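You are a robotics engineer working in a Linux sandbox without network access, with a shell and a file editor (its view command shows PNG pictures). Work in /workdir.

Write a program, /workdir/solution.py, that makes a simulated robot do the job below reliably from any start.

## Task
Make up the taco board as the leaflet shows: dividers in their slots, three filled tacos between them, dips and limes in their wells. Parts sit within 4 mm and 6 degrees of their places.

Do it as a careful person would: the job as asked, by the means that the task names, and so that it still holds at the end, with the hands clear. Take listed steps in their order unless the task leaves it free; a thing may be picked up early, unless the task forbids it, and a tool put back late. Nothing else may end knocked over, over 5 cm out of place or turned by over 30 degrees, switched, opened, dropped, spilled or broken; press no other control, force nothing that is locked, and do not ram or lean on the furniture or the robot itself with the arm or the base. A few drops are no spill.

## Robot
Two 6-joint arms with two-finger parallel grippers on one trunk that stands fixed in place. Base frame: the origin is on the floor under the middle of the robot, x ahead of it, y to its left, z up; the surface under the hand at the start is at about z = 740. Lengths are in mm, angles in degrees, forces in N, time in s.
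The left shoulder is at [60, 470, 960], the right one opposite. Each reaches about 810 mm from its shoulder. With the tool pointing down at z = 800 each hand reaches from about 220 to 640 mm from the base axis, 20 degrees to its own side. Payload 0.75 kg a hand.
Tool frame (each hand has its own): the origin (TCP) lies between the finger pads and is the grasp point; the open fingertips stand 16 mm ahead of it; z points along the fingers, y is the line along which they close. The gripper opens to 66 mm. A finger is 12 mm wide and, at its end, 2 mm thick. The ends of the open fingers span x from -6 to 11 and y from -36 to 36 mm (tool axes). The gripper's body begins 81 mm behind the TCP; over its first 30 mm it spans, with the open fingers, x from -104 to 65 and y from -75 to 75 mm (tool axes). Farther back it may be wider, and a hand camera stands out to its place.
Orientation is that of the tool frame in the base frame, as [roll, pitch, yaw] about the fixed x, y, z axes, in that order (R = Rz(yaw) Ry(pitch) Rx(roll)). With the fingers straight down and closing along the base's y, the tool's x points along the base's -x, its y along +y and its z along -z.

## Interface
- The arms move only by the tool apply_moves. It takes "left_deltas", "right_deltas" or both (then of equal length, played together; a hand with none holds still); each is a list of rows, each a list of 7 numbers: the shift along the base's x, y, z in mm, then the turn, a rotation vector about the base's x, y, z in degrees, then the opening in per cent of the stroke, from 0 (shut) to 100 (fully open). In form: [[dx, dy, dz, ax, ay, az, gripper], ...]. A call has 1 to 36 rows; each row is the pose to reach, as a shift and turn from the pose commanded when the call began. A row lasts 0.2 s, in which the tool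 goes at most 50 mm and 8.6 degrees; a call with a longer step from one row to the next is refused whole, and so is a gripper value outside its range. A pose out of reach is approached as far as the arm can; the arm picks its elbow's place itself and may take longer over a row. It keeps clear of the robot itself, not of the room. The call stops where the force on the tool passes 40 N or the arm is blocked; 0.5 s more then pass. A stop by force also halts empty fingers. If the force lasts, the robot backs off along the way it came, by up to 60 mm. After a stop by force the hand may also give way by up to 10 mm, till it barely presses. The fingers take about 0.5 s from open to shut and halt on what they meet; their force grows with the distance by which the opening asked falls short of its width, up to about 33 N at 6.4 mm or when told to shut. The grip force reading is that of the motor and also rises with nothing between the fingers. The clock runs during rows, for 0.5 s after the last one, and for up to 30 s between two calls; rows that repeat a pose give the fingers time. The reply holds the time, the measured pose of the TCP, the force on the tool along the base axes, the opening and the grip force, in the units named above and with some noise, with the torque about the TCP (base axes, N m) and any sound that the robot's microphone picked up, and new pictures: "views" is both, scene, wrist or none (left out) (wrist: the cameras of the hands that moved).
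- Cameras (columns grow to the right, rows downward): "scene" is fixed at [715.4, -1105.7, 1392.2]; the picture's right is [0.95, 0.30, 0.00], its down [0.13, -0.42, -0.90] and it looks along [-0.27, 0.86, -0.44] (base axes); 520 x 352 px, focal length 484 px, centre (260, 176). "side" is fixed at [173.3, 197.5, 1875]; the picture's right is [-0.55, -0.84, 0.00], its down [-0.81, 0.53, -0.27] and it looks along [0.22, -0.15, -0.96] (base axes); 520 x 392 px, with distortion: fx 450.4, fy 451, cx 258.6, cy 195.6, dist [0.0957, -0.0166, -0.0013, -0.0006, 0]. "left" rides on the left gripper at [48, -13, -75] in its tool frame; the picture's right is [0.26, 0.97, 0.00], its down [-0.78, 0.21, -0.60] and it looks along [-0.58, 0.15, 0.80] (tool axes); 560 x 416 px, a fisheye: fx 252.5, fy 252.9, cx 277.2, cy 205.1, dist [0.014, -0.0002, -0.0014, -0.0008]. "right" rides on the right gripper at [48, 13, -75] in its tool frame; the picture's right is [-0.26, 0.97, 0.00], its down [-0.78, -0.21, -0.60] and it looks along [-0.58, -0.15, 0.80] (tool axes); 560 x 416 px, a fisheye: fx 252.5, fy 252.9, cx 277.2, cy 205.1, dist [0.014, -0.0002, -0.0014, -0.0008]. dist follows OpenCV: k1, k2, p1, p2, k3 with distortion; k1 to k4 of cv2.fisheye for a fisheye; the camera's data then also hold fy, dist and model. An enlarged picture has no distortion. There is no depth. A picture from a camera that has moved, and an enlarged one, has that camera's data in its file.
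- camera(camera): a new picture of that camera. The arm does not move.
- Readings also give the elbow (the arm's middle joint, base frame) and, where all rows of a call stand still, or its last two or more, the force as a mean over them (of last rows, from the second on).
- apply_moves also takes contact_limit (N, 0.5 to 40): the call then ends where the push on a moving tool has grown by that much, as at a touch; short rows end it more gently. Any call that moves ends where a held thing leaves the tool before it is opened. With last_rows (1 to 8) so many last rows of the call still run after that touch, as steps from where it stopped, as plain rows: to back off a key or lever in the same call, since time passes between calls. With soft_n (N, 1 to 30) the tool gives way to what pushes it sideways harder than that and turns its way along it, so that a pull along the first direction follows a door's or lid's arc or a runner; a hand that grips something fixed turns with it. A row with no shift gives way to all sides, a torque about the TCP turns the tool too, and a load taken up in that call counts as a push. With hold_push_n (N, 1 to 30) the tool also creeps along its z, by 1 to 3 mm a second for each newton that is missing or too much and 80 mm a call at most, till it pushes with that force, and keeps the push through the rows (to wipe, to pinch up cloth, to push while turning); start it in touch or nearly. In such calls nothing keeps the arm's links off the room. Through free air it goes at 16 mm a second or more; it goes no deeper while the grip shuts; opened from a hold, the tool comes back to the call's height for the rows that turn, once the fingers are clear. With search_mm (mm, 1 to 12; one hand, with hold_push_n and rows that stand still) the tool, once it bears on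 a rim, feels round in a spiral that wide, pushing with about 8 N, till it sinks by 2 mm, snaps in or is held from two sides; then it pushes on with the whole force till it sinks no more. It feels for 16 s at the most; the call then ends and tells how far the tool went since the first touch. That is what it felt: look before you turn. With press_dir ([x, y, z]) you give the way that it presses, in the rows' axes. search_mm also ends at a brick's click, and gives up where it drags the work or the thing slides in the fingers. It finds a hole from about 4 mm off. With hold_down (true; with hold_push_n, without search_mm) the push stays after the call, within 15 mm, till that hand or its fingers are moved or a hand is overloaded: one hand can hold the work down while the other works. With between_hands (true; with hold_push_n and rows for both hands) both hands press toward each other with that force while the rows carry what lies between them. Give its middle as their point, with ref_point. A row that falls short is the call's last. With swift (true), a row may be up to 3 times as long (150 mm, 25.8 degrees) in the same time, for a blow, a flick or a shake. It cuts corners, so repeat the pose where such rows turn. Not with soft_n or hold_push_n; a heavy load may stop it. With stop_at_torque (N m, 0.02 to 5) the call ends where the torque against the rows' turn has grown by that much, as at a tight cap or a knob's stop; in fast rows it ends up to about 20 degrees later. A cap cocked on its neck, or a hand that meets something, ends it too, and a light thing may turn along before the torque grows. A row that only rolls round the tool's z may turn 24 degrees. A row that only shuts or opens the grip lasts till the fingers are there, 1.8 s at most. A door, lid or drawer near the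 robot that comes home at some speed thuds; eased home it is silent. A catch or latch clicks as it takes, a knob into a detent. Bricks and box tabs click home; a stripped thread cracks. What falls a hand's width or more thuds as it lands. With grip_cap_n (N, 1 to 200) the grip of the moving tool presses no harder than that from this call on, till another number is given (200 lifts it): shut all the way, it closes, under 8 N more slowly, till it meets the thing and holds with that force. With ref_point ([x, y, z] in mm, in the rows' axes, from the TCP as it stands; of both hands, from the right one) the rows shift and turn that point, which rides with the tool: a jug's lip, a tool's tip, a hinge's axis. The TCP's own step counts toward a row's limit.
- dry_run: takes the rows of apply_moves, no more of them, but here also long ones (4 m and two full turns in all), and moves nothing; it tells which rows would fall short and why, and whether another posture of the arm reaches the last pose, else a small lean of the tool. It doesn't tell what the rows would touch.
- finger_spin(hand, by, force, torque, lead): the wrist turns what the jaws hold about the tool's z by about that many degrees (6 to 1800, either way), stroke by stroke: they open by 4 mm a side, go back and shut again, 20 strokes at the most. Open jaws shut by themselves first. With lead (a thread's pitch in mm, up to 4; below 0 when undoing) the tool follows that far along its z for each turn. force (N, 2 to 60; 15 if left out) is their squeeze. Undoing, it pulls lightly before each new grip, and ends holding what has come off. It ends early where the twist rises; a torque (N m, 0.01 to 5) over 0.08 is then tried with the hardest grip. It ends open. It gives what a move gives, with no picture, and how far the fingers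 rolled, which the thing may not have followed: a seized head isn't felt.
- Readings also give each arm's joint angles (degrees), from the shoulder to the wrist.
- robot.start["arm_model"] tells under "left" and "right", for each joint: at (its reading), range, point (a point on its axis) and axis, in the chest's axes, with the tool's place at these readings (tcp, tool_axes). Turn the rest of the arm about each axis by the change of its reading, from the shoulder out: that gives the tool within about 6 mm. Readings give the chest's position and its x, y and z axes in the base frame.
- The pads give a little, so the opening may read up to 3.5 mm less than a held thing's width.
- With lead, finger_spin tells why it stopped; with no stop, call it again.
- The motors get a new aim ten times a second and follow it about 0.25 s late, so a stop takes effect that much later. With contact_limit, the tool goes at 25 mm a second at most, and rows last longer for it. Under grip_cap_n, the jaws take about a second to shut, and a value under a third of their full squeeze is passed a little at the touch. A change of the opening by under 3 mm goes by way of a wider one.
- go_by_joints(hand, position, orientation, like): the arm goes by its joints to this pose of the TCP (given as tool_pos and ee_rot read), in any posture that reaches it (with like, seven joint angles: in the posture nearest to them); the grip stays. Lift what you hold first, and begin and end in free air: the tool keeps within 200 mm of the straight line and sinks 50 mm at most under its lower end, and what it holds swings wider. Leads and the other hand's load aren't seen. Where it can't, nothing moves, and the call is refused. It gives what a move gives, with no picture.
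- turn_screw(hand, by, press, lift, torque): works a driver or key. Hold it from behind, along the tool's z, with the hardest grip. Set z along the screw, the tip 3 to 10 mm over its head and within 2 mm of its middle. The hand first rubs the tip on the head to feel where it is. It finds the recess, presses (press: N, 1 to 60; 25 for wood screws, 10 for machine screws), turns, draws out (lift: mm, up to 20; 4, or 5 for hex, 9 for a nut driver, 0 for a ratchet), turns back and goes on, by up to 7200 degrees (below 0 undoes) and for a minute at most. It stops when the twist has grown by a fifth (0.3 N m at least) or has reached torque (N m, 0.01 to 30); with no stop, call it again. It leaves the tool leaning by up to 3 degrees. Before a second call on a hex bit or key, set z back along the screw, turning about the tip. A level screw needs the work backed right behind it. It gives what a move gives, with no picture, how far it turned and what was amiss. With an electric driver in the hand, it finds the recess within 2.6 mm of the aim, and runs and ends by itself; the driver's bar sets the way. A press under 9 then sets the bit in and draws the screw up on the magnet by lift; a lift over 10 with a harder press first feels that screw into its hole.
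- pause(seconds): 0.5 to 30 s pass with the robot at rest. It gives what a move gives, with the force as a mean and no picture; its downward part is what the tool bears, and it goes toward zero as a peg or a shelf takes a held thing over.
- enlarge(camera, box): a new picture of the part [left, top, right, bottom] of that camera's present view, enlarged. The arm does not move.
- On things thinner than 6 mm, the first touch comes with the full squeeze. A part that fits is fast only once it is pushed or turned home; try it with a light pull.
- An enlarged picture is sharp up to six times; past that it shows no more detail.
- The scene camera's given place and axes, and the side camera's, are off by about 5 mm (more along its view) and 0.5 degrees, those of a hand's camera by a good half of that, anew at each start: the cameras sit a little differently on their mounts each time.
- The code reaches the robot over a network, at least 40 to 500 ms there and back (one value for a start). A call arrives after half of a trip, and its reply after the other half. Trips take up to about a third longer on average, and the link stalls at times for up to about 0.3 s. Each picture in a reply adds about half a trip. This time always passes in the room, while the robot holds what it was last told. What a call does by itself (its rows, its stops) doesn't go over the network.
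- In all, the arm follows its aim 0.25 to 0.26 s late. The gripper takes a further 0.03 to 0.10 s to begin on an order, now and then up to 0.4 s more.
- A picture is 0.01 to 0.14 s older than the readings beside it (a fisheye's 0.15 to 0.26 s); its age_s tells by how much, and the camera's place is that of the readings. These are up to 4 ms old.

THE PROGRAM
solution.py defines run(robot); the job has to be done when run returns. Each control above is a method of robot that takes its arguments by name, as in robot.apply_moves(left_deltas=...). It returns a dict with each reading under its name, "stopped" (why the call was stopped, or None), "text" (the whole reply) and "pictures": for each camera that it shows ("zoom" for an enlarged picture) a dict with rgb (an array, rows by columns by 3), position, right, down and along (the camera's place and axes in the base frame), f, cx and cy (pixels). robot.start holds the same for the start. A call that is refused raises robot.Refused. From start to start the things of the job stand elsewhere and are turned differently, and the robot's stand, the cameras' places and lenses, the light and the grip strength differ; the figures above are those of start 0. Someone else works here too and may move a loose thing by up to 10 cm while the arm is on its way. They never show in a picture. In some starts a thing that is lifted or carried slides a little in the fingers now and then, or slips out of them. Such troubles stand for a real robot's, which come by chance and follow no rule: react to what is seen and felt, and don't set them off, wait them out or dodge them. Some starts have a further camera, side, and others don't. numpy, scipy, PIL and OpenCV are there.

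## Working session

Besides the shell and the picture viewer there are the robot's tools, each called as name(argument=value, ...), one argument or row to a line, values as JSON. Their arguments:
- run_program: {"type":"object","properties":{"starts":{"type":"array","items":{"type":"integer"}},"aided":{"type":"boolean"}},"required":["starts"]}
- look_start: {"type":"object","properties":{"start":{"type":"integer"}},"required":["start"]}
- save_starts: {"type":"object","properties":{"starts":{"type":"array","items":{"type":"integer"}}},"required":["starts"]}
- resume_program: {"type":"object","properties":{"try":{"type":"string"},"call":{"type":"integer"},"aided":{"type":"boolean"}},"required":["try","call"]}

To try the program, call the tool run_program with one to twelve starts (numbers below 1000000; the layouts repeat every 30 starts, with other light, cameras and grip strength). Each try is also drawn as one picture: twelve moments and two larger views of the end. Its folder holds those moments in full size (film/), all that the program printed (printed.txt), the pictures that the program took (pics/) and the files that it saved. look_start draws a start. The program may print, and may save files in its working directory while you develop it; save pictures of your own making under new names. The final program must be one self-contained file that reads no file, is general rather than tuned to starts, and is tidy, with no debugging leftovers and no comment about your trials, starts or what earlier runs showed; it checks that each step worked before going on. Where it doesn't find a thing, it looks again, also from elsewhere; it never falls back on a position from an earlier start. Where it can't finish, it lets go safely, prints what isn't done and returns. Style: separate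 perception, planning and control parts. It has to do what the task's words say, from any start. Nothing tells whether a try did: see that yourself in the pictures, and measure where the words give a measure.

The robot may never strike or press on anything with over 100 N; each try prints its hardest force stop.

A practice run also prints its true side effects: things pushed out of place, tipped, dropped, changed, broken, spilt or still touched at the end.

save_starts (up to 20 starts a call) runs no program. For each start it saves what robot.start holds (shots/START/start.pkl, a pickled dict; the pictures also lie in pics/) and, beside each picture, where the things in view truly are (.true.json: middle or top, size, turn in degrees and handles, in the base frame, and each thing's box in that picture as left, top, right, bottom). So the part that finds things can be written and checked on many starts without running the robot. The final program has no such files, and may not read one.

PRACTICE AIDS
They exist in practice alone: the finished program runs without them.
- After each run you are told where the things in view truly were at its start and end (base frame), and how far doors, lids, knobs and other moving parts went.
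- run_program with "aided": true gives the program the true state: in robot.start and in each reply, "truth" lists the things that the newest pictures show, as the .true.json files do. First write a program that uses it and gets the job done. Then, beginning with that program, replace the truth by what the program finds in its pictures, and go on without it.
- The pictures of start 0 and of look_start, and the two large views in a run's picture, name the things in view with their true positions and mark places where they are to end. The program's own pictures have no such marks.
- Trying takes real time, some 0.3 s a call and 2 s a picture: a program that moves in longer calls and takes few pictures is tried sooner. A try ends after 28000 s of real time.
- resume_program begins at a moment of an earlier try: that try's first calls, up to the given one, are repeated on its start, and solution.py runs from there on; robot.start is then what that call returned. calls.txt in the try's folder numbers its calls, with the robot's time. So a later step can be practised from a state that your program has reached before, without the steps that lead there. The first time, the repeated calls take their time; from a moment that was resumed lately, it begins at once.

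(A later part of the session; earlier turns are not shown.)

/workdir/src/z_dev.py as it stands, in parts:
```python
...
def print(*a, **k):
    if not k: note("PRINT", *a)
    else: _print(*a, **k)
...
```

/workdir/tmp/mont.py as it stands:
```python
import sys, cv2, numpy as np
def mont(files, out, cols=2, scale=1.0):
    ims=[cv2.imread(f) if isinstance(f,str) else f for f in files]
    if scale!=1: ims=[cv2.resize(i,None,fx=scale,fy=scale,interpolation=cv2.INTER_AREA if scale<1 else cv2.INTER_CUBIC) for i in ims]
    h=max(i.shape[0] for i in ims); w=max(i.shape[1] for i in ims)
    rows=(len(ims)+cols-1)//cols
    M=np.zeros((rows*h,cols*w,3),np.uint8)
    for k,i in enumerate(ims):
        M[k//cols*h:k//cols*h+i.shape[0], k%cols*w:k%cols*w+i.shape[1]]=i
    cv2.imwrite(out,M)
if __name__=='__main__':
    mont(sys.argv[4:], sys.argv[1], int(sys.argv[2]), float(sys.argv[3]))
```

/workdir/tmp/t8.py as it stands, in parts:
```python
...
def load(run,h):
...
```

```bash
cd /workdir && ls; ls tmp | head -100; cat tmp/ed.py tmp/dev.py tmp/ev.sh tmp/sk.py tmp/tr.py; ls tries* | tail -20
```

```text
__pycache__
build.sh
pics
runs
shots
solution.py
src
start0
tmp
a.png
b.png
bfit.py
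boot.pkl
boot.py
cal.pkl
cal2.pkl
cam.py
col.py
collect.py
cols.pkl
des.py
det.pkl
dev.py
dr.py
dr2.py
ed.py
ev.sh
exp.py
fine.py
fing.py
fing2.py
fr.py
fr2.py
fr3.py
fr4.py
fr5.py
furn.pkl
kin.py
layouts.pkl
lib0.py
mont.py
o0.png
o1.png
o2.png
ov.py
p1.py
p10.py
p11.py
p12.py
p2.py
p3.py
p4.py
p5.py
p6.py
p7.py
p8.py
p9.py
paths.py
plot.py
q0.py
q1.py
q2.py
q3.py
sh1.py
sh2.py
show.py
sk.py
t1.py
t10.py
t2.py
t3.py
t4.py
t5.py
t6.py
t7.py
t8.py
t9.py
tr.py
def sub(p,a,b,new):
    p='/workdir/src/'+p; s=open(p).read(); i=s.index(a); j=s.index(b,i+1) if b else len(s); open(p,'w').write(s[:i]+new+s[j:])
def rep(p,a,b):
    p='/workdir/src/'+p; s=open(p).read(); assert s.count(a)==1,(a,s.count(a)); open(p,'w').write(s.replace(a,b))
import sys,pickle,glob,time,os; sys.path.insert(0,'/workdir/tmp')
from mont import mont
for _f in sorted(glob.glob('/workdir/src/[a-y]_*.py')): exec(compile(open(_f).read(),_f,'exec'))
np.set_printoptions(precision=2,suppress=True,linewidth=220)
NAMES={'taco board':BOARD,'taco divider':DIVIDER,'stand-up shell':SHELL,'taco meat portion':MEAT,'cheese stick':CHEESE,'tomato slice':TOMATO,'avocado slice':AVOCADO}
def true_things(tr): return [Thing(NAMES[t['name']],shift(*t['centre'][:2],t['foot_top_z'][0])@turn(Z,t['yaw']+90)) for t in tr if t['name'] in NAMES]
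def draw(view,things,scale=1,crop=None,text=None,others=None,col=(255,0,255)):
    im=cv2.resize(view.rgb[:,:,::-1],None,fx=scale,fy=scale,interpolation=cv2.INTER_CUBIC)
    for t in things:
        c=Contour(view,t.kind,t.pose,[o for o in (things if others is None else others) if o is not t])
        for p,o in zip(c.pixels,c.outline):
            x,y=np.round((p+.5)*scale-.5).astype(int); im[y:y+1+(scale>1.9),x:x+1+(scale>1.9)]=col if o else (255,255,0)
    if crop is not None:
        P,r=crop; c=(view.project(P[None])[0]*scale); im=cv2.getRectSubPix(im,(r,r),(float(round(c[0]))+.5,float(round(c[1]))+.5))
    if text: cv2.putText(im,text,(2,12),0,.42,(0,0,0),3); cv2.putText(im,text,(2,12),0,.42,(255,255,255),1)
    return im
def survey_runs():
    E=pickle.load(open('/workdir/tmp/boot.pkl','rb'))
    for f in sorted(glob.glob('runs/00[89]_*/log.pkl')):
        st,L=pickle.load(open(f,'rb')); arms={s:ArmModel(s,st) for s in('left','right')}
        for s,a in arms.items(): a.errors=np.delete(E[f,s],[6,7,8])
        yield f[14:16],st,arms,L
def mkviews(arms,L): return [View(arms[l['side']],l['joints'],l['opening'],l['picture']) for l in L]
def cal_runs(only=None):
    C=pickle.load(open('/workdir/tmp/cal2.pkl','rb'))
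    for f in sorted(glob.glob('runs/00[89]_*/log.pkl')):
        name=f[14:16]
        if only and name not in only: continue
        st,L=pickle.load(open(f,'rb')); arms={s:ArmModel(s,st) for s in('left','right')}; b,E=C[name]
        for s,a in arms.items(): a.errors,a.balance=E[s]
        T=true_things(st['truth']); M=b@inv(T[0].pose)
        for t in T: t.pose=M@t.pose
        yield name,arms,T,mkviews(arms,L)
def ortho(V,z=750,pitch=1.5):
    xs, ys = np.arange(950,130,-pitch), np.arange(900,-860,-pitch); P=grid(xs,ys,[z]).reshape(len(xs),len(ys),3); tot=0;w=1e-12
    for v in V:
        p=v.project(P); t=sample(v.free,p)*((v.eye[Z]-z)/norm(v.eye-P,axis=2))**20; tot=tot+t[...,None]*sample(v.rgb,p)*v.arm.balance; w=w+t
    return np.clip(tot/w[...,None],0,255).astype(np.uint8)[:,:,::-1].copy(),lambda p:np.round(np.stack([(900-p[...,1])/pitch,(950-p[...,0])/pitch],-1)).astype(np.int32)
class Zoom(View):
    def __init__(self,p):
        self.p=p; View.__init__(self,None,None,66,dict(p,dist=[0,0,0,0]))
    def refresh(self):
        p=self.p; c=shift(*p['position']); u,_,v=np.linalg.svd(np.transpose([p['right'],p['down'],p['along']])); c[:3,:3]=u@v
        self.camera=c; self.eye=origin(c); self.cells=(self.rgb//6).astype(np.int32)@np.int32([43*43,43,1]); self.free=cv2.erode(np.ones(self.rgb.shape[:2],np.float32),np.ones((7,7)),borderValue=0)
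    def project(self,P):
        l=(P-self.eye)@self.camera[:3,:3]; return l[...,:2]/np.maximum(l[...,2:],1)*self.focal+self.centre
    def ground(self,u,v,z):
        d=self.camera[:3,:3]@np.r_[(np.array([u,v])-self.centre)/self.focal,1]; return self.eye+d*(z-self.eye[2])/d[2]
KN={k.name:k for k in(BOARD,TRAY,BINS,WALL,BEAM,LEAFLET,DIVIDER,SHELL,MEAT,CHEESE,TOMATO,AVOCADO,LIME,CREAM,SALSA)}
def furn(name): return [Thing(KN[n],p) for n,p in pickle.load(open('/workdir/tmp/furn.pkl','rb'))[name]]
import json
def layout_truth(n):
    R={}
    for f in glob.glob(f'/workdir/shots/{n}/pics/*.true.json'):
        for t in json.load(open(f))['things']: R[t['name'],tuple(t['centre'])]=t
    return list(R.values())
def note(*a): pass
def sketch(*a): pass
def load_run(r):
    f=open(glob.glob(f'/workdir/runs/{r}*/views.pkl')[0],'rb'); st=pickle.load(f); V={}; S={}
    try:
        while True:
            d=pickle.load(f)
            if d['tag']=='view': V[d['n']]=d
            else: S[d['k']]=d
    except (EOFError,pickle.UnpicklingError): pass
    return st,V,S
def sk_view(st,V,s):
    a=ArmModel(s['side'],st); a.errors,a.balance=s['errors'],s['balance']; d=V[s['n']]; v=View(a,d['joints'],d['opening'],d['picture']); v.truth=d['truth']
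    return v,KN[s['kind']],[Thing(KN[n],p) for n,p in s['others']]
def sk_draw(v,k,pose,oth,text,size=300):
    P=v.project(apply(pose,k.shape.corners)); r=min(max(np.ptp(P,axis=0).max()*1.25,120),416); c=np.clip((P.max(0)+P.min(0))/2,r/2,[560-r/2,416-r/2]); sc=size/r
    im=cv2.warpAffine(v.rgb[:,:,::-1],np.array([[sc,0,size/2-sc*c[0]],[0,sc,size/2-sc*c[1]]]),(size,size),flags=cv2.INTER_CUBIC); C=Contour(v,k,pose,oth)
    for p,o in zip(C.pixels,C.outline):
        x,y=np.round((p-c)*sc+size/2-.5).astype(int)
        if 0<=x<size and 0<=y<size: im[y:y+2,x:x+2]=(255,0,255) if o else (255,200,0)
    cv2.putText(im,text,(2,12),0,.42,(0,0,0),3); cv2.putText(im,text,(2,12),0,.42,(255,255,255),1); return im
#!/bin/bash
# events of a run: each PRINT/!! with the move it belongs to
for r in "$@"; do for d in runs/$r; do echo "== $d"; awk '/\] move /{m=$0; sub(/ \[[^\[]*\]$/,"",m)} /#[0-9]+ /{k=$0; sub(/^\[[^\]]*\] +/,"",k)} /at grasp|gripped|down|dragged/{k=$0; sub(/^\[[^\]]*\] +/,"",k); g=k} /PRINT|!!|end;/{if(m!=""){print m; m=""}; print "     " $0 " <" ($0 ~ /missed/ ? g : k) ">"}' $d/log.txt | sed -e 's/  */ /g; s/\[ /[/g; s/Looking again: //; s/PRINT //' | cut -c1-${W:-170} | head -${N:-40}; done; done
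from dev import *
ims=[]; size=int(os.environ.get('S',300))
for a in sys.argv[1:]:
    if '_' in a: st,V,S=load_run(a); continue
    if a[0]=='n': ims.append(cv2.resize(V[int(a[1:])]['picture']['rgb'][:,72:488,::-1],(size,size),interpolation=cv2.INTER_AREA)); continue
    s=S[int(a)]; v,k,oth=sk_view(st,V,s); ims.append(sk_draw(v,k,s['pose'],oth,f"#{a} {s['tag']} {s['support']:.2f}",size))
mont(ims,'tmp/a.png',min(len(ims),1800//size))
from dev import *
PL=[p for s in leaflet_steps() for p in s]
def terr(truth,kind,near,B,byaw):
    T=[t for t in true_things(truth) if t.kind is kind]
    if not T: return None
    rel=min((inv(B)@t.pose for t in T),key=lambda p:norm(origin(p)[:2]-near[:2]))
    return rel if norm(origin(rel)[:2]-near[:2])<25 else None
def fm(p,pl): return '   -   ' if p is None else '%4.1f %4.1f %3.0f %2.0f'%(*(origin(p)-origin(pl.pose)),wrap(heading(p),180))
kinds=sys.argv[1].split(',')
for r in sys.argv[2:]:
  for d in sorted(glob.glob('runs/'+r)):
    st,V,S=load_run(d[5:]); last=[v['truth'] for v in V.values() if v['truth']]
    B=true_things(st['truth'])[0].pose; dv={}
    for tr in last:
        for t in true_things(tr):
            for s in SLOTS:
                if t.kind is DIVIDER and abs(origin(t.pose)[2]-754)<1 and norm(origin(inv(B)@t.pose)[:2]-s)<4: dv[s]=origin(inv(B)@t.pose)[0]-33
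    B=B@turn(Z,np.clip(-np.degrees(sum(s[1]*e for s,e in dv.items())/(sum(s[1]**2 for s in dv)+12000)),-.5,.5))
    ks=sorted(S)
    for k in ks:
        s=S[k]
        if s['tag']=='locate' and any(x in s['kind'] for x in kinds) and k>3 and S[k-1]['tag']=='board' and S[k-1]['n']==s['n'] and S[k-2]['n']!=s['n']:
            h=[S[j] for j in ks if j<k and 'held' in S[j]['tag']][-1]; b=S[h['k']+1]; K=KN[s['kind']]
            est1=inv(S[k-1]['pose'])@s['pose']; est0=inv(b['pose'])@h['pose']; pl=min((p for p in PL if p.kind is K),key=lambda p:norm(origin(p.pose)-origin(est1)))
            sh=terr(V[s['n']]['truth'],SHELL,origin(pl.pose),B,0); v=sk_view(st,V,h)[0]; g=inv(h['pose'])@v.hand
            tl=[t['tilt'] for t in V[h['n']]['truth'] if NAMES.get(t['name']) is K and t['centre'][2]>790]
            print(d[14:],K.name[:4],h['side'][0],'%3.0f'%np.degrees(np.arcsin(g[2,0])),'+' if v.hand[0,0]>0 else '-','held est',fm(est0,pl),'true',fm(terr(V[h['n']]['truth'],K,origin(pl.pose),B,0),pl),'tilt',max(tl+[0]),'| after est',fm(est1,pl),'true',fm(terr(V[s['n']]['truth'],K,origin(pl.pose),B,0),pl),'| shell',fm(sh,pl)[:9])ls: cannot access 'tries*': No such file or directory
```

```bash
cd /workdir && cat tmp/q1.py tmp/q2.py tmp/q3.py
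```

```text
from dev import *
LAY=pickle.load(open('tmp/layouts.pkl','rb')); st=pickle.load(open('shots/0/start.pkl','rb')); arms=[ArmModel(s,st) for s in('left','right')]
for n in map(int,sys.argv[1:]):
    T=[Thing(KN[k],p) for k,p in LAY[n]]; B=T[0].pose; done=[]; o=[]; t0=time.time()
    for step in leaflet_steps():
        o.append('|')
        for pl in step:
            for k in range(4):
                parts=[t for t in T if t.kind is pl.kind and t not in done]
                if not parts: break
                m=next_move(arms,parts,B@pl.pose,T)
                if m is None: o.append('FAIL'); break
                lean=np.degrees(np.arcsin(m.grasp[2,0])); sk='~' if abs(m.grasp[2,1])>.01 or (pl.kind.period and abs(m.grasp[0,1])>.01) else ''
                o.append(f"{m.arm.side[0].upper() if m.final else m.arm.side[0]}{lean:.0f}{sk}"+(f"({m.cost:.0f})" if m.cost>(6 if m.final else 9) else '')); m.part.pose=m.goal
                if m.final: done.append(m.part); break
    print(n,origin(B)[:2].round(),*o,round(time.time()-t0),flush=True)
from dev import *
LAY=pickle.load(open('tmp/layouts.pkl','rb')); st=pickle.load(open('shots/0/start.pkl','rb')); arms=[ArmModel(s,st) for s in('left','right')]
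for n in range(30):
    T=[Thing(KN[k],p) for k,p in LAY[n]]
    for t in T:
        if t.kind in GRIPS:
            oth=[o for o in T if o is not t]; c=[Options(a,t,oth).costs.min() for a in arms]
            if min(c)>5:
                O=min([Options(a,t,oth,True) for a in arms],key=lambda o:o.costs.min()); i=O.costs.argmin(); H=t.pose@O.turns[i]@O.hands[i]
                near=min(oth,key=lambda o:clearance(H[None],hand_points(O.openings[i]),[o])[0])
                print(n,t.kind.name,origin(t.pose).round(),round(heading(t.pose)),np.round(c,1),'askew',O.arm.side,O.costs[i].round(1),Rotation.from_matrix(O.hands[i][:3,:3]).as_euler('ZXY',True).round(),O.openings[i],O.arm.joints_for(H).round(),near.kind.name,clearance(H[None],hand_points(O.openings[i]),oth).round(1),clearance(hover(H[None]),hand_points(66),oth).round(1))
from dev import *
LAY=pickle.load(open('tmp/layouts.pkl','rb')); st=pickle.load(open('shots/0/start.pkl','rb')); arms=[ArmModel(s,st) for s in('left','right')]
PL=[p for s in leaflet_steps() for p in s]
for n in map(int,sys.argv[1:]):
    T=[Thing(KN[k],p) for k,p in LAY[n]]
    for t in T:
        if t.kind in FILLINGS:
            oth=[o for o in T if o is not t]; c=[Options(a,t,oth).costs.min() for a in arms]
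            if min(c)>5:
              for k in range(3):
                t0=time.time(); m=next_move(arms,[t],T[0].pose@[p for p in PL if p.kind is t.kind][-1].pose,T)
                if m is None: print(n,t.kind.name,'FAIL'); break
                print(n,t.kind.name,m.arm.side,"final" if m.final else "drag" if m.hold is None else "relay",round(m.cost,1),m.opening,origin(t.pose).round(),origin(m.goal).round(),Rotation.from_matrix(m.grasp[:3,:3]).as_euler('ZXY',True).round(),origin(m.grasp).round(),round(time.time()-t0),flush=True)
                if m.hold is not None: break
                t.pose=m.goal
```

```bash
cd /workdir; ls runs | tail -30; ls runs/013_start49; ls pics shots start0 start0/pics | head -80
```

```text
005_start8
006_start25
007_start2
007_start25
007_start4
008_start60
008_start62
009_start61
009_start63
009_start67
009_start69
009_start72
009_start74
009_start75
009_start79
009_start82
009_start86
009_start87
009_start89
010_start61
011_start3
012_start3
013_start33
013_start34
013_start49
013_start57
013_start90
013_start91
014_start91
015_start91
calls.txt
film
film.png
log.txt
pics
printed.txt
solution.py
views.pkl
pics:

shots:
0
1
10
100
11
12
1234
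123456
13
14
15
16
17
18
19
2
20
21
217
22
23
24
25
26
27
28
29
3
30
31
4
44
5
500001
5555
6
654321
7
77777
8
9
999999

start0:
pics

start0/pics:
000_left.json
000_left.png
000_right.json
000_right.png
000_scene.json
000_scene.png
000_side.json
000_side.png
```

View /workdir/runs/013_start49/film.png

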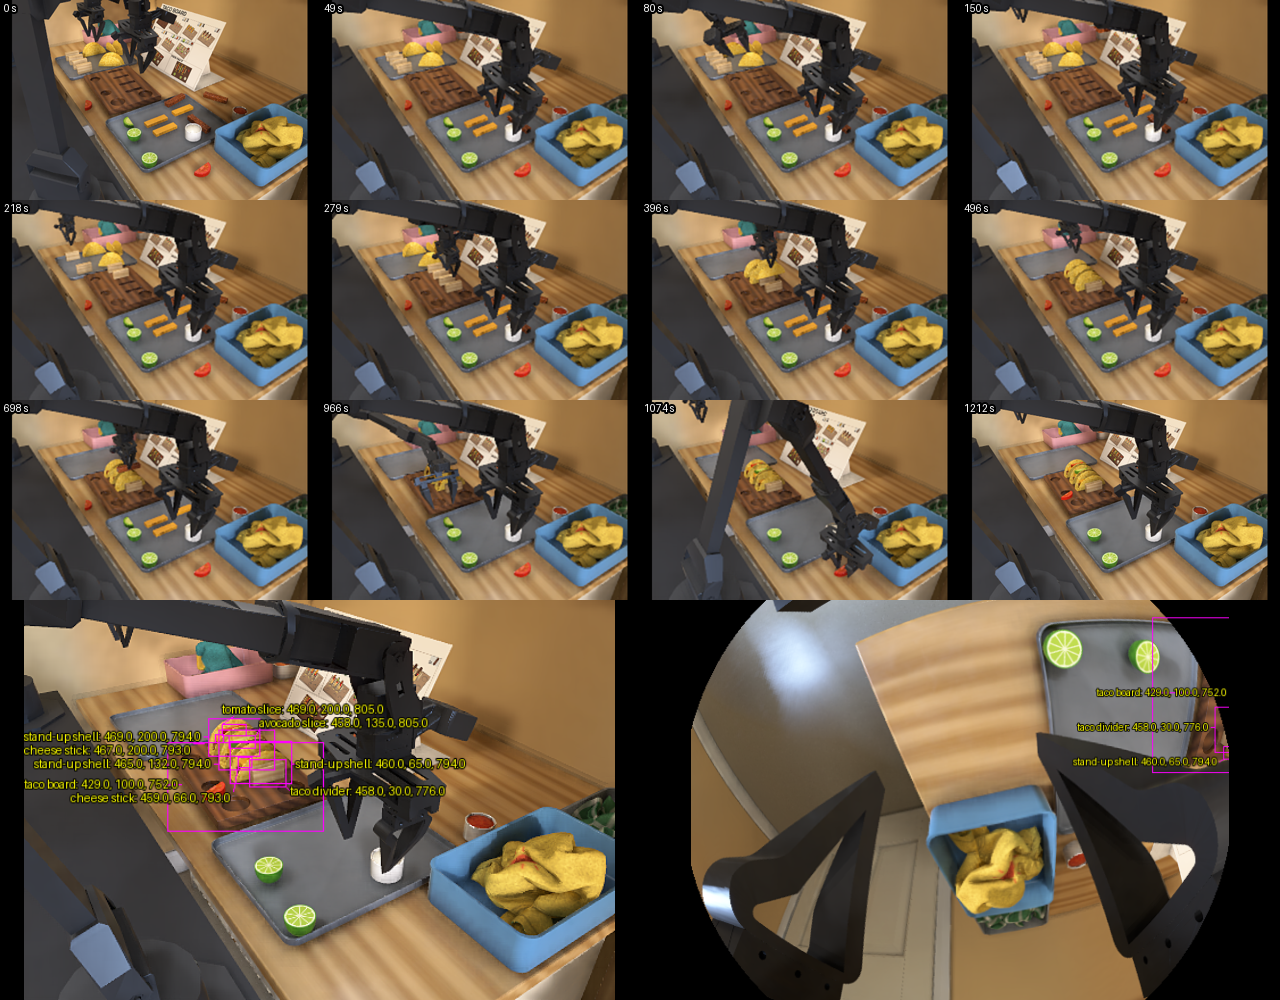

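```bash
cd /workdir && sed -n 1,200p runs/013_start49/log.txt | cut -c1-190
```

```text
[25 127s] calibration [0.2 0.3 0.4 0.1 0.2 0.3 0.1 0.7 0.3 0.4]
[25 127s] calibrated [438.  103.1 740. ] -2.9
[25 127s] found tomato slice [279.9  51.2 740. ] 67.76 1.31
[25 127s] found lime [ 334.8 -219.2  744. ] -0.0 1.3
[25 127s] found cheese [ 556.3 -178.   744. ] 1.02 1.25
[25 127s] found avocado slice [ 350.7 -135.2  744. ] -95.31 1.24
[25 127s] found lime [ 314.1 -341.8  744. ] 0.0 1.23
[25 127s] found cheese [ 440.8 -182.   744. ] 0.26 1.22
[25 127s] found shell [501.8 345.4 744. ] 145.79 1.21
[25 127s] found tomato slice [ 429.5 -445.4  740. ] 7.62 1.17
[25 127s] found shell [483.  533.7 744. ] 0.22 1.16
[25 127s] found meat [ 717.7 -180.6  740. ] 114.91 1.08
[25 127s] found cream dip [ 494.3 -312.7  744. ] -0.0 1.08
[25 127s] found divider [360.7 520.5 744. ] 0.49 1.02
[25 127s] found salsa dip [ 703.8 -322.   740. ] 0.0 1.0
[25 127s] found divider [364.1 339.7 744. ] 1.02 0.99
[25 127s] found cheese [ 439.2 -238.6  744. ] 0.73 0.99
[25 127s] found meat [ 571.  -109.7  744. ] 11.31 0.96
[25 127s] found divider [363.5 400.  744. ] 0.91 0.95
[25 127s] found divider [361.4 460.2 744. ] 0.48 0.88
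[25 127s] found meat [ 547.9 -278.2  744. ] 91.98 0.76
[25 127s] found shell [587.4 484.8 744. ] 85.32 0.64
[27 152s] move divider left final 0.27 32.0 [361.4 460.2 744. ] [477.8 237.3 754. ] [-0.  0.  0.] [ 0.  0. 22.]
[28 155s]    #1 locate divider [ 1.   0.9 -0.4  0.  -0.   0.2] 0.7 0.65 1.0
[30 161s]   at grasp [ 0.   0.5 -0.9] [ 0.  -0.   0.2]
[31 163s]   gripped 17.0
[32 169s]   carried [ 0.5 -0.9  1.4] 17.0
[32 169s]    #2 held divider [ 1.   0.7 -0.4  0.2 -0.1  0.7] 0.58 0.37 0.6
[32 169s]    #3 board board [-1.1  1.3  0.2 -0.   0.  -0.1] 0.66 0.64 0.26
[33 173s]    #4 held divider [ 0.1 -0.  -0.1  0.  -0.2 -0. ] 0.63 0.39 0.6
[33 173s]    #5 board board [-1.   1.4 -0.   0.   0.  -0. ] 0.68 0.62 0.24
[33 173s]   above [-0.4  0.5 -0.5] [ 0.1 -0.2  0.1] drop -0.7
[34 175s]   down [ 0.1 -0.   0.7] [ 0.2 -0.1  0.1]
[36 181s]    #6 board board [-0.8  1.1  0.1 -0.  -0.   0.1] 0.59 0.3 0.37
[36 181s]    #7 locate divider [ 0.5 -0.3 -0.2 -0.   0.  -0.5] 0.72 0.51 0.61
[36 181s]   RESULT divider [ 0.4 -0.1 -0.2 -0.6]
[36 181s] move divider left final 0.28 32.0 [363.5 400.  744. ] [473.6 170.6 754.1] [-0.  0.  0.] [ 0.  0. 22.]
[37 186s]    #8 locate divider [-0.   0.6 -0.3 -0.   0.  -0.2] 0.64 0.58 1.0
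[39 191s]   at grasp [-0.3 -0.7 -0.5] [0.  0.2 0.1]
[40 193s]   gripped 17.1
[41 200s]   carried [-0.3 -1.1  0.8] 17.1
[41 200s]    #9 held divider [ 1.2  0.4 -1.5  0.2 -0.1 -0.1] 0.56 0.38 0.6
[41 200s]    #10 board board [-0.9  1.  -0.1 -0.   0.   0. ] 0.58 0.53 0.36
[42 203s]    #11 held divider [ 0.1  0.1 -0.2  0.1 -0.2  0. ] 0.61 0.33 0.61
[42 203s]    #12 board board [-0.7  1.   0.3 -0.   0.   0.1] 0.62 0.46 0.32
[42 203s]   above [-0.3  0.2 -0.3] [ 0.1 -0.1  0.1] drop -0.7
[43 206s]   down [ 0.2 -0.1  0.8] [-0.  -0.1  0.1]
[45 212s]    #13 board board [-0.8  1.   0.1 -0.   0.  -0. ] 0.58 0.51 0.43
[45 212s]    #14 locate divider [ 0.5  0.2 -0.2 -0.   0.   0.1] 0.56 0.34 0.64
[45 212s]   RESULT divider [ 0.5  0.3 -0.   0.2]
[45 212s] move divider left final 0.33 32.0 [360.7 520.5 744. ] [470.2 102.5 754.1] [-0.  0.  0.] [ 0.  0. 22.]
[46 218s]    #15 locate divider [ 0.8  0.9 -0.4  0.   0.   0.1] 0.71 0.65 1.0
[48 223s]   at grasp [-1.  -0.4 -1. ] [-0.   0.3 -0.1]
[49 225s]   gripped 16.9
[50 233s]   carried [-0.5 -1.   0.6] 16.9
[50 233s]    #16 held-slid divider [ 1.1  0.3 -0.4 -0.   0.5 -0.9] 0.6 0.32 0.59
[50 233s]    #17 board board [-0.5  1.1  0.2 -0.1  0.   0.1] 0.52 0.38 0.32
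[51 237s]    #18 held divider [ 0.1  0.3  0.  -0.2 -0.   0.7] 0.63 0.33 0.58
[51 237s]    #19 board board [-0.5  1.   0.5 -0.1 -0.   0.2] 0.53 0.44 0.3
[51 237s]   above [-0.4  0.1  0.1] [-0.3 -0.   0.5] drop -0.7
[52 239s]   down [ 0.8 -0.5  2.4] [ 0.  -0.1  0.1]
[54 246s]    #20 board board [-0.5  0.8  0.1 -0.   0.   0.1] 0.55 0.27 0.43
[54 246s]    #21 locate divider [ 0.3 -0.7 -0.3  0.   0.  -0.1] 0.54 0.43 0.64
[54 246s]   RESULT divider [ 0.3 -0.4  0.  -0. ]
[54 246s] move divider left final 0.49 32.0 [364.1 339.7 744. ] [467.1  34.4 754.1] [-0.  0. -8.] [ 1.   0.  22.4]
[55 250s]    #22 locate divider [ 0.5  0.8 -0.2 -0.   0.  -0.3] 0.64 0.51 1.0
[57 256s]   at grasp [-0.5 -0.7  0.4] [-0.2  0.1  0.1]
[58 258s]   gripped 16.8
[59 265s]   carried [-0.9 -0.3 -0. ] 16.8
[59 265s]    #23 held divider [ 1.3  0.7 -0.2  0.2 -0.1  0.5] 0.55 0.25 0.6
[59 265s]    #24 board board [-0.3  0.9  0.3  0.   0.   0.2] 0.52 0.56 0.22
[60 268s]    #25 held divider [-0.   0.2 -0.   0.2  0.  -0.1] 0.54 0.27 0.6
[60 268s]    #26 board board [-0.3  0.7 -0.   0.  -0.   0.3] 0.55 0.55 0.21
[61 270s]    settle [ 0.6 -0.5  2.9] [-0.5  0.5 -1.1]
[61 270s]   above [-0.5  0.5 -1.1] [ 0.1  0.1 -0.2] drop -0.7
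[62 273s]   down [0.6 0.2 1.4] [-0.1 -0.1 -0.3]
[64 279s]    #27 board board [-0.2  0.6  0.1  0.   0.   0.2] 0.55 0.47 0.37
[64 279s]    #28 locate divider [ 0.1 -0.1 -0.2 -0.   0.  -0.2] 0.54 0.36 0.64
[64 279s]   RESULT divider [ 0.1  0.1 -0.3 -0.1]
[64 279s] move shell left final 0.25 65.0 [483.  533.7 744. ] [475.6 204.1 764.2] [-0.  0. -8.] [ 1.4  0.  46.4]
[65 285s]    #29 locate shell [-0.8 -1.5 -0.5  0.  -0.   0.1] 0.56 0.9 1.0
[67 291s]   at grasp [-0.7  0.2 -1. ] [0.1 0.  0.3]
[68 296s]   gripped 0.0
[70 302s]    #30 locate shell [ 3.9  0.9 -0.   0.  -0.   0.6] 0.08 -0.0 1.0
[70 302s] PRINT Looking again: the shell is not where it was expected.
[70 302s] found shell [456.9 458.1 744. ] 171.55 1.23
[70 302s] move shell left final 0.26 65.0 [456.9 458.1 744. ] [475.6 204.1 764.2] [180.   0.   0.] [ 0.  0. 46.]
[71 307s]    #31 locate shell [ 0.2 -0.8 -0.3 -0.   0.  -0.1] 0.58 0.93 1.0
[73 312s]   at grasp [ 0.3 -0.3  0. ] [ 0.  -0.1  0.2]
[74 315s]   gripped 49.1
[75 321s]   carried [-0.3 -0.3 -0.2] 49.1
[75 321s]    #32 held shell [-2.1 -0.9  1.1 -0.1  0.7 -0.2] 0.62 0.93 0.85
[75 321s]    #33 board board [-1.2  1.1  0.1 -0.  -0.   0.1] 0.62 0.2 0.2
[76 326s]    #34 held shell [-0.  -0.   0.  -0.   0.7 -0. ] 0.61 0.92 0.84
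[76 326s]    #35 board board [-1.2  1.1  0.3 -0.  -0.   0.2] 0.67 0.16 0.15
[77 328s]    settle [-0.  -0.   1.3] [ 0.  -0.1  0.4]
[77 328s]   above [ 0.  -0.1  0.4] [-0.1 -0.   0.1] drop -0.7
[78 330s]   down [ 0.5 -0.4  1.1] [-0.1 -0.   0.1]
[80 336s]    #36 board board [-0.9  0.7  0.4 -0.  -0.   0.1] 0.65 0.23 0.34
[80 336s]    #37 locate shell [-1.2  0.7 -0.7 -0.   0.   0.2] 0.54 0.94 1.0
[80 336s]   RESULT shell [ 0.7 -0.4 -0.8  0.3]
[80 336s] move shell left final 0.28 65.0 [501.8 345.4 744. ] [471.7 136.2 764.4] [180.   0.  -8.] [-1.4  0.  46.4]
[81 340s]    #38 locate shell [ 0.1 -0.7 -0.6 -0.   0.  -0.1] 0.62 0.93 1.0
[83 346s]   at grasp [ 0.5  0.3 -0.3] [ 0.1 -0.   0.2]
[84 349s]   gripped 49.2
[85 355s]   carried [0.7 0.  1.2] 49.2
[85 355s]    #39 held shell [-0.2 -1.  -0.5 -0.2  0.6 -0.2] 0.64 0.79 0.84
[85 355s]    #40 board board [-0.8  1.   0.3 -0.  -0.   0.1] 0.69 0.24 0.23
[86 359s]    #41 held shell [-0.  -0.1 -0.2 -0.1  0.8 -0. ] 0.68 0.9 0.84
[86 359s]    #42 board board [-1.1  1.1  0.3 -0.1 -0.   0. ] 0.61 0.02 0.16
[87 362s]    settle [-0.4  0.1  0.6] [ 0.3  0.2 -0.4]
[87 362s]   above [ 0.3  0.2 -0.4] [ 0.1  0.  -0. ] drop -0.7
[88 364s]   down [0.6 0.3 0.7] [-0.1 -0.2 -0. ]
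[90 370s]    #43 board board [-0.6  0.7  0.3 -0.  -0.   0.1] 0.71 0.21 0.3
[90 370s]    #44 locate shell [-2.1  0.  -0.6 -0.   0.   0.1] 0.55 0.91 1.0
[90 370s]   RESULT shell [ 1.6  0.3 -0.6  0.1]
[90 370s] move shell left final 0.5 65.0 [587.4 484.8 744. ] [468.7  68.3 764.3] [-0.  0. -8.] [ 1.4  0.  46.4]
[91 376s]    #45 locate shell [12.1  1.7 -0.3  0.  -0.   8.2] 0.34 0.82 1.0
[91 376s] PRINT Looking again: the shell has shifted.
[91 376s] move shell left final 0.53 65.0 [586.7 497.  743.7] [468.7  68.3 764.3] [-0.  0. -8.] [ 1.4  0.  46.4]
[92 379s]    #46 locate shell [ 3.   0.1 -0.6  0.  -0.   1. ] 0.58 0.83 1.0
[94 385s]   at grasp [-1.1  0.1 -1.5] [0.2 0.1 0.2]
[95 388s]   gripped 48.6
[97 398s]   carried [ 0.2 -0.  -0.2] 48.5
[97 398s]    #47 held shell [ 0.1  0.6 -0.2 -0.2 -0.7 -0.1] 0.63 0.78 0.83
[97 398s]    #48 board board [-0.6  1.1  0.2  0.   0.   0.1] 0.6 0.21 0.18
[98 402s]    #49 held shell [ 0.1  0.  -0.  -0.  -0.8 -0. ] 0.69 0.89 0.83
[98 402s]    #50 board board [-0.7  0.9  0.3  0.   0.   0.1] 0.6 0.33 0.13
[99 404s]    settle [ 0.6 -0.   1.9] [0.3 0.5 0.2]
[99 404s]   above [0.3 0.5 0.2] [-0.  -0.1  0. ] drop -0.7
[100 406s]   down [-1.2  0.  -1.5] [ 0.1 -0.   0. ]
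[102 412s]    #51 board board [-0.6  0.6  0.4  0.   0.   0. ] 0.64 0.11 0.25
[102 412s]    #52 locate shell [-0.  -0.6 -0.5  0.  -0.   0.1] 0.57 0.93 1.0
[102 412s]   RESULT shell [-0.1 -0.4 -0.7  0.1]
[103 420s] move meat right relay 3.41 38.0 [ 547.9 -278.2  744. ] [395.   17.7 764.4] [-0.  0.  0.] [ 0.  0. 10.]
[104 426s]    #53 locate meat [-0.7 -1.5  0.1  0.   0.   0.4] 0.45 0.79 1.0
[106 432s]   at grasp [-2.6 -0.8 -2. ] [0.5 0.2 0. ]
[107 434s]   gripped 24.1
[109 445s]   carried [-0.6 -0.2 -0.9] 24.1
[109 445s]    #54 held meat [ 0.8  0.4  1.  -0.  -0.1 -0.5] 0.39 0.78 0.72
[112 454s]    #55 locate meat [-1.   0.8 -0.1 -0.   0.  -0.5] 0.4 0.79 1.0
[113 461s] move meat left final 2.19 38.0 [394.4  19.5 764.4] [475.4 204.  767.5] [-0.  0. -8.] [ 0.3  0.  10.4]
[114 467s]    #56 locate meat [ 2.2 -1.4 -0.1 -0.   0.   0.1] 0.4 0.77 1.0
[116 472s]   at grasp [0.1 0.4 0.1] [ 0.2 -0.  -0.1]
[117 474s]   gripped 24.3
[118 480s]   carried [-0.9  0.8 -4.3] 24.3
[118 480s]    #57 held meat [ 0.9  0.5 -1.4  0.   0.2 -0.2] 0.5 0.87 0.68
[118 480s]    #58 board board [-1.2  1.1  0.4 -0.  -0.   0.1] 0.6 -0.02 0.12
[118 480s]    #59 locate shell [-0.5  0.  -0.3 -0.   0.  -0.1] 0.62 0.8 0.5
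[119 484s]    #60 held meat [-0.1 -0.1  0.3 -0.   0.2 -0.6] 0.47 0.92 0.67
[119 484s]    #61 board board [-1.3  1.2  0.1  0.   0.  -0. ] 0.73 0.31 0.04
[119 484s]    #62 locate shell [ 0.3  0.2 -0.6  0.  -0.  -0.3] 0.62 0.52 0.51
[120 486s]    settle [ 1.2 -0.4  1.7] [ 1.1 -0.6  1.4]
[121 488s]    settle [ 1.1 -0.6  1.4] [ 1.2 -0.4  1.1]
[122 490s]    settle [ 1.2 -0.4  1.1] [-1.3  1.  -1.4]
[122 490s]   above [-1.3  1.  -1.4] [ 0.1  0.4 -0.2] drop 36.0
[124 496s]    #63 board board [-0.7  0.9  0.4 -0.  -0.   0. ] 0.74 0.09 0.25
[124 496s]    #64 locate meat [-1.5  0.3 -0.   0.   0.  -0. ] 0.47 0.66 1.0
[124 496s]   RESULT meat [-1.9  0.5 -0.2 -0.1]
[125 502s] move meat right relay 4.03 33.0 [ 571.  -109.7  744. ] [352.4 128.3 764.4] [ -0.   0. -24.] [-15.2   0.   11.2]
[126 508s]    #65 locate meat [ 0.9 -0.7  0.3  0.  -0.   0.6] 0.43 0.93 0.96
[128 513s]   at grasp [ 0.2 -0.6 -0.6] [-0.2  0.1  0.3]
[129 515s]   gripped 24.4
[130 523s]   carried [-0.4  0.  -0. ] 24.4
[130 523s]    #66 held meat [-0.2 -0.4 -0.8 -0.  -0.  -0.7] 0.4 0.53 0.69
[133 532s]    #67 locate meat [-2.7  0.6  0.1  0.  -0.  -0.2] 0.38 0.86 1.0
[134 539s] move meat left final 2.18 38.0 [351.7 125.6 764.4] [471.9 136.4 767.4] [180.   0.   0.] [ 0.  0. 10.]
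[135 546s]    #68 locate meat [ 0.2  0.2  0.2  0.   0.  -0. ] 0.51 0.91 1.0
[137 551s]    settle [-1.4  1.1 -1.1] [-0.3  0.2  0.3]
[138 553s]   at grasp [ 0.6  1.  -0.1] [-0.   0.   0.1]
[139 555s]   gripped 24.2
[140 563s]   carried [ 0.2 -0.9  0.5] 24.2
[140 563s]    #69 held-slid meat [-2.3 -0.7 -3.   0.   0.9 -0.4] 0.6 0.83 0.68
[140 563s]    #70 board board [-0.6  0.5  0.4 -0.  -0.   0.1] 0.67 0.02 0.2
[140 563s]    #71 locate shell [ 0.3 -0.2 -0.4  0.  -0.  -0.1] 0.64 0.7 0.5
[141 567s]    #72 held meat [ 0.  -0.   0.  -0.  -0.   0.1] 0.51 0.9 0.68
[141 567s]    #73 board board [-0.5  0.6  0.7 -0.  -0.   0.1] 0.62 -0.05 0.16
[141 567s]    #74 locate shell [ 0.1 -0.1 -0.8  0.  -0.  -0.1] 0.64 0.45 0.54
[141 567s]   above [ 0.2 -0.4  1.8] [-0.1 -0.1  0.1] drop 34.5
[143 574s]    #75 board board [-0.6  0.6  0.1 -0.  -0.  -0. ] 0.71 0.12 0.3
[143 574s]    #76 locate meat [-1.   0.2 -0.2 -0.  -0.   0.6] 0.61 0.38 1.0
[143 574s]   RESULT meat [ 1.  -0.2  0.4  0.7]
[144 583s] move meat right drag 8.66 8.0 [ 717.7 -180.6  740. ] [ 690.2 -228.2  740. ] [-90.   0. -41.] [-0.  -4.5 22.9]
[145 589s]    #77 locate meat [-1.1 -2.4 -0.3 -0.   0.  -0.1] 0.37 0.84 1.0
[147 594s]   at grasp [0.2 0.3 1.6] [-0. -0.  0.]
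[148 600s]   dragged [-1.4  2.9  1.5]
[150 606s]    #78 locate meat [ 3.7 -0.1 -0.7 -0.  -0.   0.1] 0.35 0.83 1.0
[150 606s] move meat right relay 8.77 55.0 [ 691.4 -224.9  739. ] [352.5 128.2 764. ] [-145.    8.  -36.] [-0.8 -0.9 12.8]
[151 616s]    #79 locate meat [-0.6  1.7 -0.5 -0.  -0.   1.2] 0.26 0.8 1.0
[151 616s] PRINT Looking again: the meat is not where it was expected.
[153 626s] found meat [ 690.4 -224.8  740. ] 114.55 1.18
[153 626s] move meat right relay 8.75 55.0 [ 690.4 -224.8  740. ] [352.5 128.2 764. ] [-145.    8.  -36.] [-0.8 -0.9 12.8]
[154 637s]    #80 locate meat [-0.6 -0.3  0.2  0.   0.  -0.1] 0.34 0.78 1.0
[156 642s]    settle [-0.8 -1.9  0.2] [-0.2 -0.  -0. ]
[157 645s]   at grasp [ 0.2  0.9 -0.4] [-0.   0.2  0. ]
[158 648s]   gripped 26.0
[160 660s]   carried [-0.7  0.2  0.4] 25.2
[160 660s]    #81 held-slid meat [-3.3 -0.9 -2.9  0.   0.5 -0.4] 0.31 0.37 0.7
[163 668s]    #82 locate meat [ 1.8  0.9 -0.4 -0.  -0.  -2.8] 0.4 0.79 1.0
[164 675s] move meat left final 2.31 38.0 [352.7 126.8 763.6] [468.6  68.1 767.1] [-0.  0. -8.] [ 0.3  0.  10.4]
```

```bash
cd /workdir && export OMP_NUM_THREADS=1 && python3 tmp/tr.py meat '013*'; python3 tmp/tr.py cheese,slice '013*'; python3 tmp/tr.py shell '013*'
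```

```text
33 meat l   8 + held est  1.0 -0.1  36 -0 true  0.7  1.1  38  0 tilt 0 | after est -0.8  3.1   0  1 true -0.0  4.2   0  0 | shell -0.2  2.2
33 meat l   0 + held est  1.7 -1.0  39  0 true  1.6 -0.3  40  0 tilt 0 | after est  0.7 -1.9  -0  0 true  1.5 -1.3   0  0 | shell  1.5 -1.3
33 meat r  30 + held est  1.8 -0.9  30  0 true -3.6 -3.2  32 -1 tilt 1 | after est -3.4 -1.7   0 -1 true -4.6 -3.1   0  0 | shell  1.6 -1.7
34 meat l  16 + held est  0.5  0.2  37 -0 true -1.6  0.9  39  1 tilt 0 | after est -2.1  0.4  -0  0 true -1.6  0.9   0  1 | shell  0.4  0.9
49 meat l   8 + held est  1.7 -0.7  38 -0 true  0.1  0.1  39  0 tilt 0 | after est -1.9  0.5  -0 -0 true -3.0  0.9   0  0 | shell  1.1  0.2
49 meat l  -1 + held est  1.0 -0.1  36 -0 true  0.1 -0.0  39  0 tilt 1 | after est  1.0 -0.2   0  1 true  1.1  0.1   0  0 | shell  1.1  0.1
49 meat l   8 + held est  0.2 -0.3  38 -0 true -1.9 -0.2  40  0 tilt 0 | after est  1.0  3.0   0 -1 true -0.1  2.9   0  0 | shell -1.0  0.8
57 meat l   8 + held est  0.7 -1.8  41 -1 true  2.0 -1.1  42 -1 tilt 1 | after est  2.0  0.4   0  0 true  1.9  0.9   0 -0 | shell  3.0 -1.1
57 meat l   0 + held est  0.6 -1.2  39  0 true  0.4 -1.3  41 -0 tilt 0 | after est  0.3  1.6   0  0 true  0.3  0.7   0 -0 | shell  0.3 -0.3
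57 meat l   6 + held est  2.3 -0.3  36  0 true -0.2 -1.4  39 -0 tilt 0 | after est -1.1  0.5  -1 -3 true -3.2 -0.5   0 -4 | shell -2.2 -1.5
90 meat l  -0 + held est  0.7 -0.1  37 -0 true  0.1  0.3  38 -0 tilt 0 | after est -2.0  0.9  -1 -0 true -1.9  0.4   0 -0 | shell  2.1 -0.7
90 meat l   8 + held est  1.2 -0.8  39  0 true  0.7  0.3  39  1 tilt 0 | after est  1.5  0.2  -0  1 true  1.7  0.3   0  2 | shell  2.7 -1.7
90 meat r  36 + held est  2.2 -0.6  28  0 true -1.7 -1.7  29 -0 tilt 1 | after est -3.6  0.3   1  0 true -2.7 -1.6   0 -0 | shell  2.3 -0.7
91 meat l   8 + held est  2.6 -0.8  35  0 true  2.4 -1.4  37  1 tilt 0 | after est -1.8 -0.2  -0  1 true -0.6 -0.5   0  1 | shell  1.4 -0.5
91 meat l   8 + held est  0.5 -0.8  34  0 true -0.5 -1.5  40 -1 tilt 0 | after est -0.6 -0.2  -0  0 true -0.5 -0.5   0 -0 | shell  2.5 -1.4
91 meat l   8 + held est  0.4  0.0  38  0 true -0.5 -0.5  39 -0 tilt 0 | after est  0.4 -0.2  -1  0 true -0.5 -0.5   0 -0 | shell  0.5 -0.5
33 chee l  36 + held est -1.8  1.4  20  0 true -2.2  2.4  19  0 tilt 1 | after est  1.3  0.3  -0  0 true -0.4  0.2   1  0 | shell -0.2  2.2
33 chee l  16 + held est  1.7 -0.9  27 -0 true  0.6 -0.2  27  0 tilt 0 | after est  1.1  1.7   1  0 true  0.8  1.8   1  0 | shell  1.5 -1.3
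33 chee r  30 + held est  1.1  0.2  21  0 true -1.3 -0.4  22  0 tilt 0 | after est  0.6  0.7   0  1 true -1.2  0.6   1  1 | shell  1.6 -1.7
33 toma l  -2 + held est  4.3  2.0   8  1 true    -    tilt 0 | after est -2.8 -0.3  -0  1 true    -    | shell -0.4  0.2
33 toma l   6 + held est  7.7 -0.9   7 -3 true -0.4 -1.5  15  0 tilt 0 | after est -4.5 -0.3  -0  1 true -5.5 -2.0   1  4 | shell  2.4 -2.8
49 chee l   8 + held est  1.3 -0.3  29  0 true  1.1  0.2  29  0 tilt 0 | after est -0.2  0.6  -0  0 true -0.9  0.1   1  0 | shell  1.1  0.2
49 chee l  16 + held est  1.2 -0.2  27 -0 true  1.1  0.1  27  0 tilt 0 | after est  1.3  0.6   0  0 true  0.1 -0.0   1  0 | shell  1.1  0.1
49 chee l   8 + held est -0.2  0.4  27 -0 true -0.9 -0.2  27 -1 tilt 0 | after est -0.6  1.8   0  2 true -1.1  1.8   1  1 | shell  0.0  0.9
49 toma l  -2 + held est -0.4 -0.5  21  0 true  1.1 -0.8  15 -2 tilt 2 | after est  2.7 -1.3  -1 -2 true  1.1  0.2   1 -2 | shell  1.1  0.2
49 avoc l  29 + held est  0.0 -0.8  10  0 true -6.0  0.6  13  1 tilt 1 | after est -4.8  2.3   0  2 true -6.1  2.6   1  1 | shell  1.1  0.1
90 chee l  -0 + held est  0.2  0.2  26  0 true -0.9  0.4  25 -0 tilt 1 | after est  1.2  0.4   0 -1 true  2.1 -0.7   1 -0 | shell  2.1 -0.7
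90 chee l  16 + held est  2.2 -1.1  27  1 true  1.7 -0.7  26  1 tilt 0 | after est  2.2  0.1   0  1 true  1.7 -0.7   1  2 | shell  2.7 -1.7
90 chee r  41 + held est  0.4  0.6  21  1 true -0.7 -0.7  22  1 tilt 0 | after est -0.5  0.1   1  0 true -0.7 -0.7   1 -0 | shell  2.3  0.3
90 avoc l   5 - held est -2.3 -0.6  13  1 true  2.7 -2.7  16  1 tilt 0 | after est -0.6 -0.1  -1 -2 true  1.7 -0.7   1 -1 | shell  2.7 -1.7
33 shel l  -1 + held est  0.5 -0.5   5  0 true  0.5  0.1   5  0 tilt 1 | after est -0.3  0.7  -1  0 true -0.3  1.2   0  0 | shell -0.3  1.2
33 shel l  -1 + held est -0.3 -0.5   5 -0 true  0.6 -0.2   4  0 tilt 2 | after est  2.0 -0.7  -1  0 true  1.6 -0.3   0  0 | shell  1.6 -0.3
33 shel l   7 + held est -0.1 -0.0   5  0 true -0.2  0.5   6  0 tilt 0 | after est  2.5 -1.5  -1  0 true  1.7 -0.7   0  0 | shell  1.7 -0.7
34 shel l   7 + held est -0.2 -0.3   5 -0 true -0.7 -1.1   6 -0 tilt 0 | after est  0.6  1.0  -1  0 true  0.4  0.9   0  1 | shell  0.4  0.9
34 shel l   6 + held est -0.3 -0.3   4 -0 true  0.1 -1.1   5 -0 tilt 1 | after est  0.8 -0.6  -1 -0 true  0.1 -1.1   0 -0 | shell  0.1 -1.1
34 shel l   6 + held est  0.3 -0.8   5 -0 true  0.9 -1.1   6  1 tilt 1 | after est  0.8 -0.1  -1 -0 true  0.9 -0.1   0  1 | shell  0.9 -0.1
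49 shel l  -1 + held est  0.8  0.0   6 -0 true  0.1  0.1   7  0 tilt 0 | after est  0.7 -0.4  -1  0 true  1.1  0.2   0  0 | shell  1.1  0.2
49 shel l   7 + held est  0.4  0.3   5  0 true  0.1 -0.0   6  0 tilt 1 | after est  1.6  0.3  -1  0 true  1.1  0.1   0  0 | shell  1.1  0.1
49 shel l   6 + held est  1.3 -0.0   6  0 true  1.1 -0.1   7  0 tilt 1 | after est -0.1 -0.4  -1  0 true -0.9 -0.2   0  0 | shell -0.9 -0.2
57 shel l   7 + held est  1.0 -0.4   5  0 true  1.0 -1.2   6 -0 tilt 0 | after est  2.4 -0.8  -1 -0 true  3.0 -1.1   0 -0 | shell  3.0 -1.1
57 shel l   6 + held est -0.2 -0.6   4  0 true -0.7 -0.3   5 -0 tilt 1 | after est  0.4 -0.4  -1  0 true  0.4 -1.3   0 -0 | shell  0.4 -1.3
57 shel l  -1 + held est  0.0  0.4   4  0 true -1.2 -0.4   5 -0 tilt 0 | after est  1.4 -0.2  -0  0 true  0.8 -0.3   0 -0 | shell  0.8 -0.3
90 shel l   7 + held est -1.9 -0.0   3  0 true -1.9 -0.6   3  1 tilt 1 | after est  1.8 -0.3  -0 -0 true  2.1 -0.7   0 -0 | shell  2.1 -0.7
90 shel l   7 + held est -0.4  0.3   4  0 true -0.3  0.3   5  1 tilt 0 | after est  2.8 -1.5  -0  0 true  2.7 -1.7   0  1 | shell  2.7 -1.7
90 shel l   7 + held est -0.1 -0.2   6 -0 true  0.3 -0.7   7  1 tilt 0 | after est  2.1  0.1  -1  0 true  2.3  0.3   0  1 | shell  2.3  0.3
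91 shel l  -1 + held est  1.8  0.0   4 -0 true  2.4 -0.4   4 -0 tilt 1 | after est  0.6 -0.3  -1  0 true  1.4 -1.5   0 -0 | shell  1.4 -1.5
91 shel l  -1 + held est -2.0 -0.3   2  0 true -0.5 -0.5   3 -0 tilt 1 | after est  2.0 -0.7  -1 -0 true  2.5 -1.4   0 -0 | shell  2.5 -1.4
91 shel l  -1 + held est -0.4 -0.4   5  0 true  0.6 -1.5   5  1 tilt 1 | after est  0.2  0.1  -1  0 true  0.5 -0.5   0  1 | shell  0.5 -0.5
```

```bash
cd /workdir && python3 - <<'E'
import json,glob
seen=set()
for f in glob.glob('shots/*/pics/*.true.json'):
    d=json.load(open(f))
    if not seen: print([k for k in d])
    for t in d['things']:
        if t['name'] not in seen:
            seen.add(t['name']); print(t)
E
```

```text
['time_s', 'things']
{'name': 'taco board', 'centre': [413.0, 101.0, 752.0], 'size': [320.0, 220.0, 24.0], 'yaw': -84.0, 'tilt': 0, 'foot_top_z': [740.0, 764.0], 'box': [158, 130, 286, 224]}
{'name': 'taco divider', 'centre': [341.0, 505.0, 766.0], 'size': [18.0, 70.0, 44.0], 'yaw': 102.0, 'tilt': 0, 'foot_top_z': [744.0, 788.0], 'box': [68, 212, 89, 239]}
{'name': 'stand-up shell', 'centre': [469.0, 513.0, 774.0], 'size': [51.0, 124.0, 59.0], 'yaw': -90.0, 'tilt': 0, 'foot_top_z': [744.0, 803.0], 'box': [56, 160, 84, 204]}
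{'name': 'taco meat portion', 'centre': [656.0, -209.0, 750.0], 'size': [25.0, 99.0, 20.0], 'yaw': -25.0, 'tilt': 0, 'foot_top_z': [740.0, 760.0], 'box': [297, 77, 331, 95]}
{'name': 'cheese stick', 'centre': [320.0, -124.0, 750.0], 'size': [24.0, 84.0, 12.0], 'yaw': -100.0, 'tilt': 0, 'foot_top_z': [744.0, 756.0], 'box': [300, 185, 309, 216]}
{'name': 'tomato slice', 'centre': [236.0, 199.0, 746.0], 'size': [25.0, 58.0, 12.0], 'yaw': -167.0, 'tilt': 0, 'foot_top_z': [740.0, 752.0], 'box': [184, 239, 205, 252]}
{'name': 'avocado slice', 'centre': [404.0, -418.0, 746.0], 'size': [25.0, 58.0, 12.0], 'yaw': 44.0, 'tilt': 0, 'foot_top_z': [740.0, 752.0], 'box': [395, 150, 410, 163]}
```

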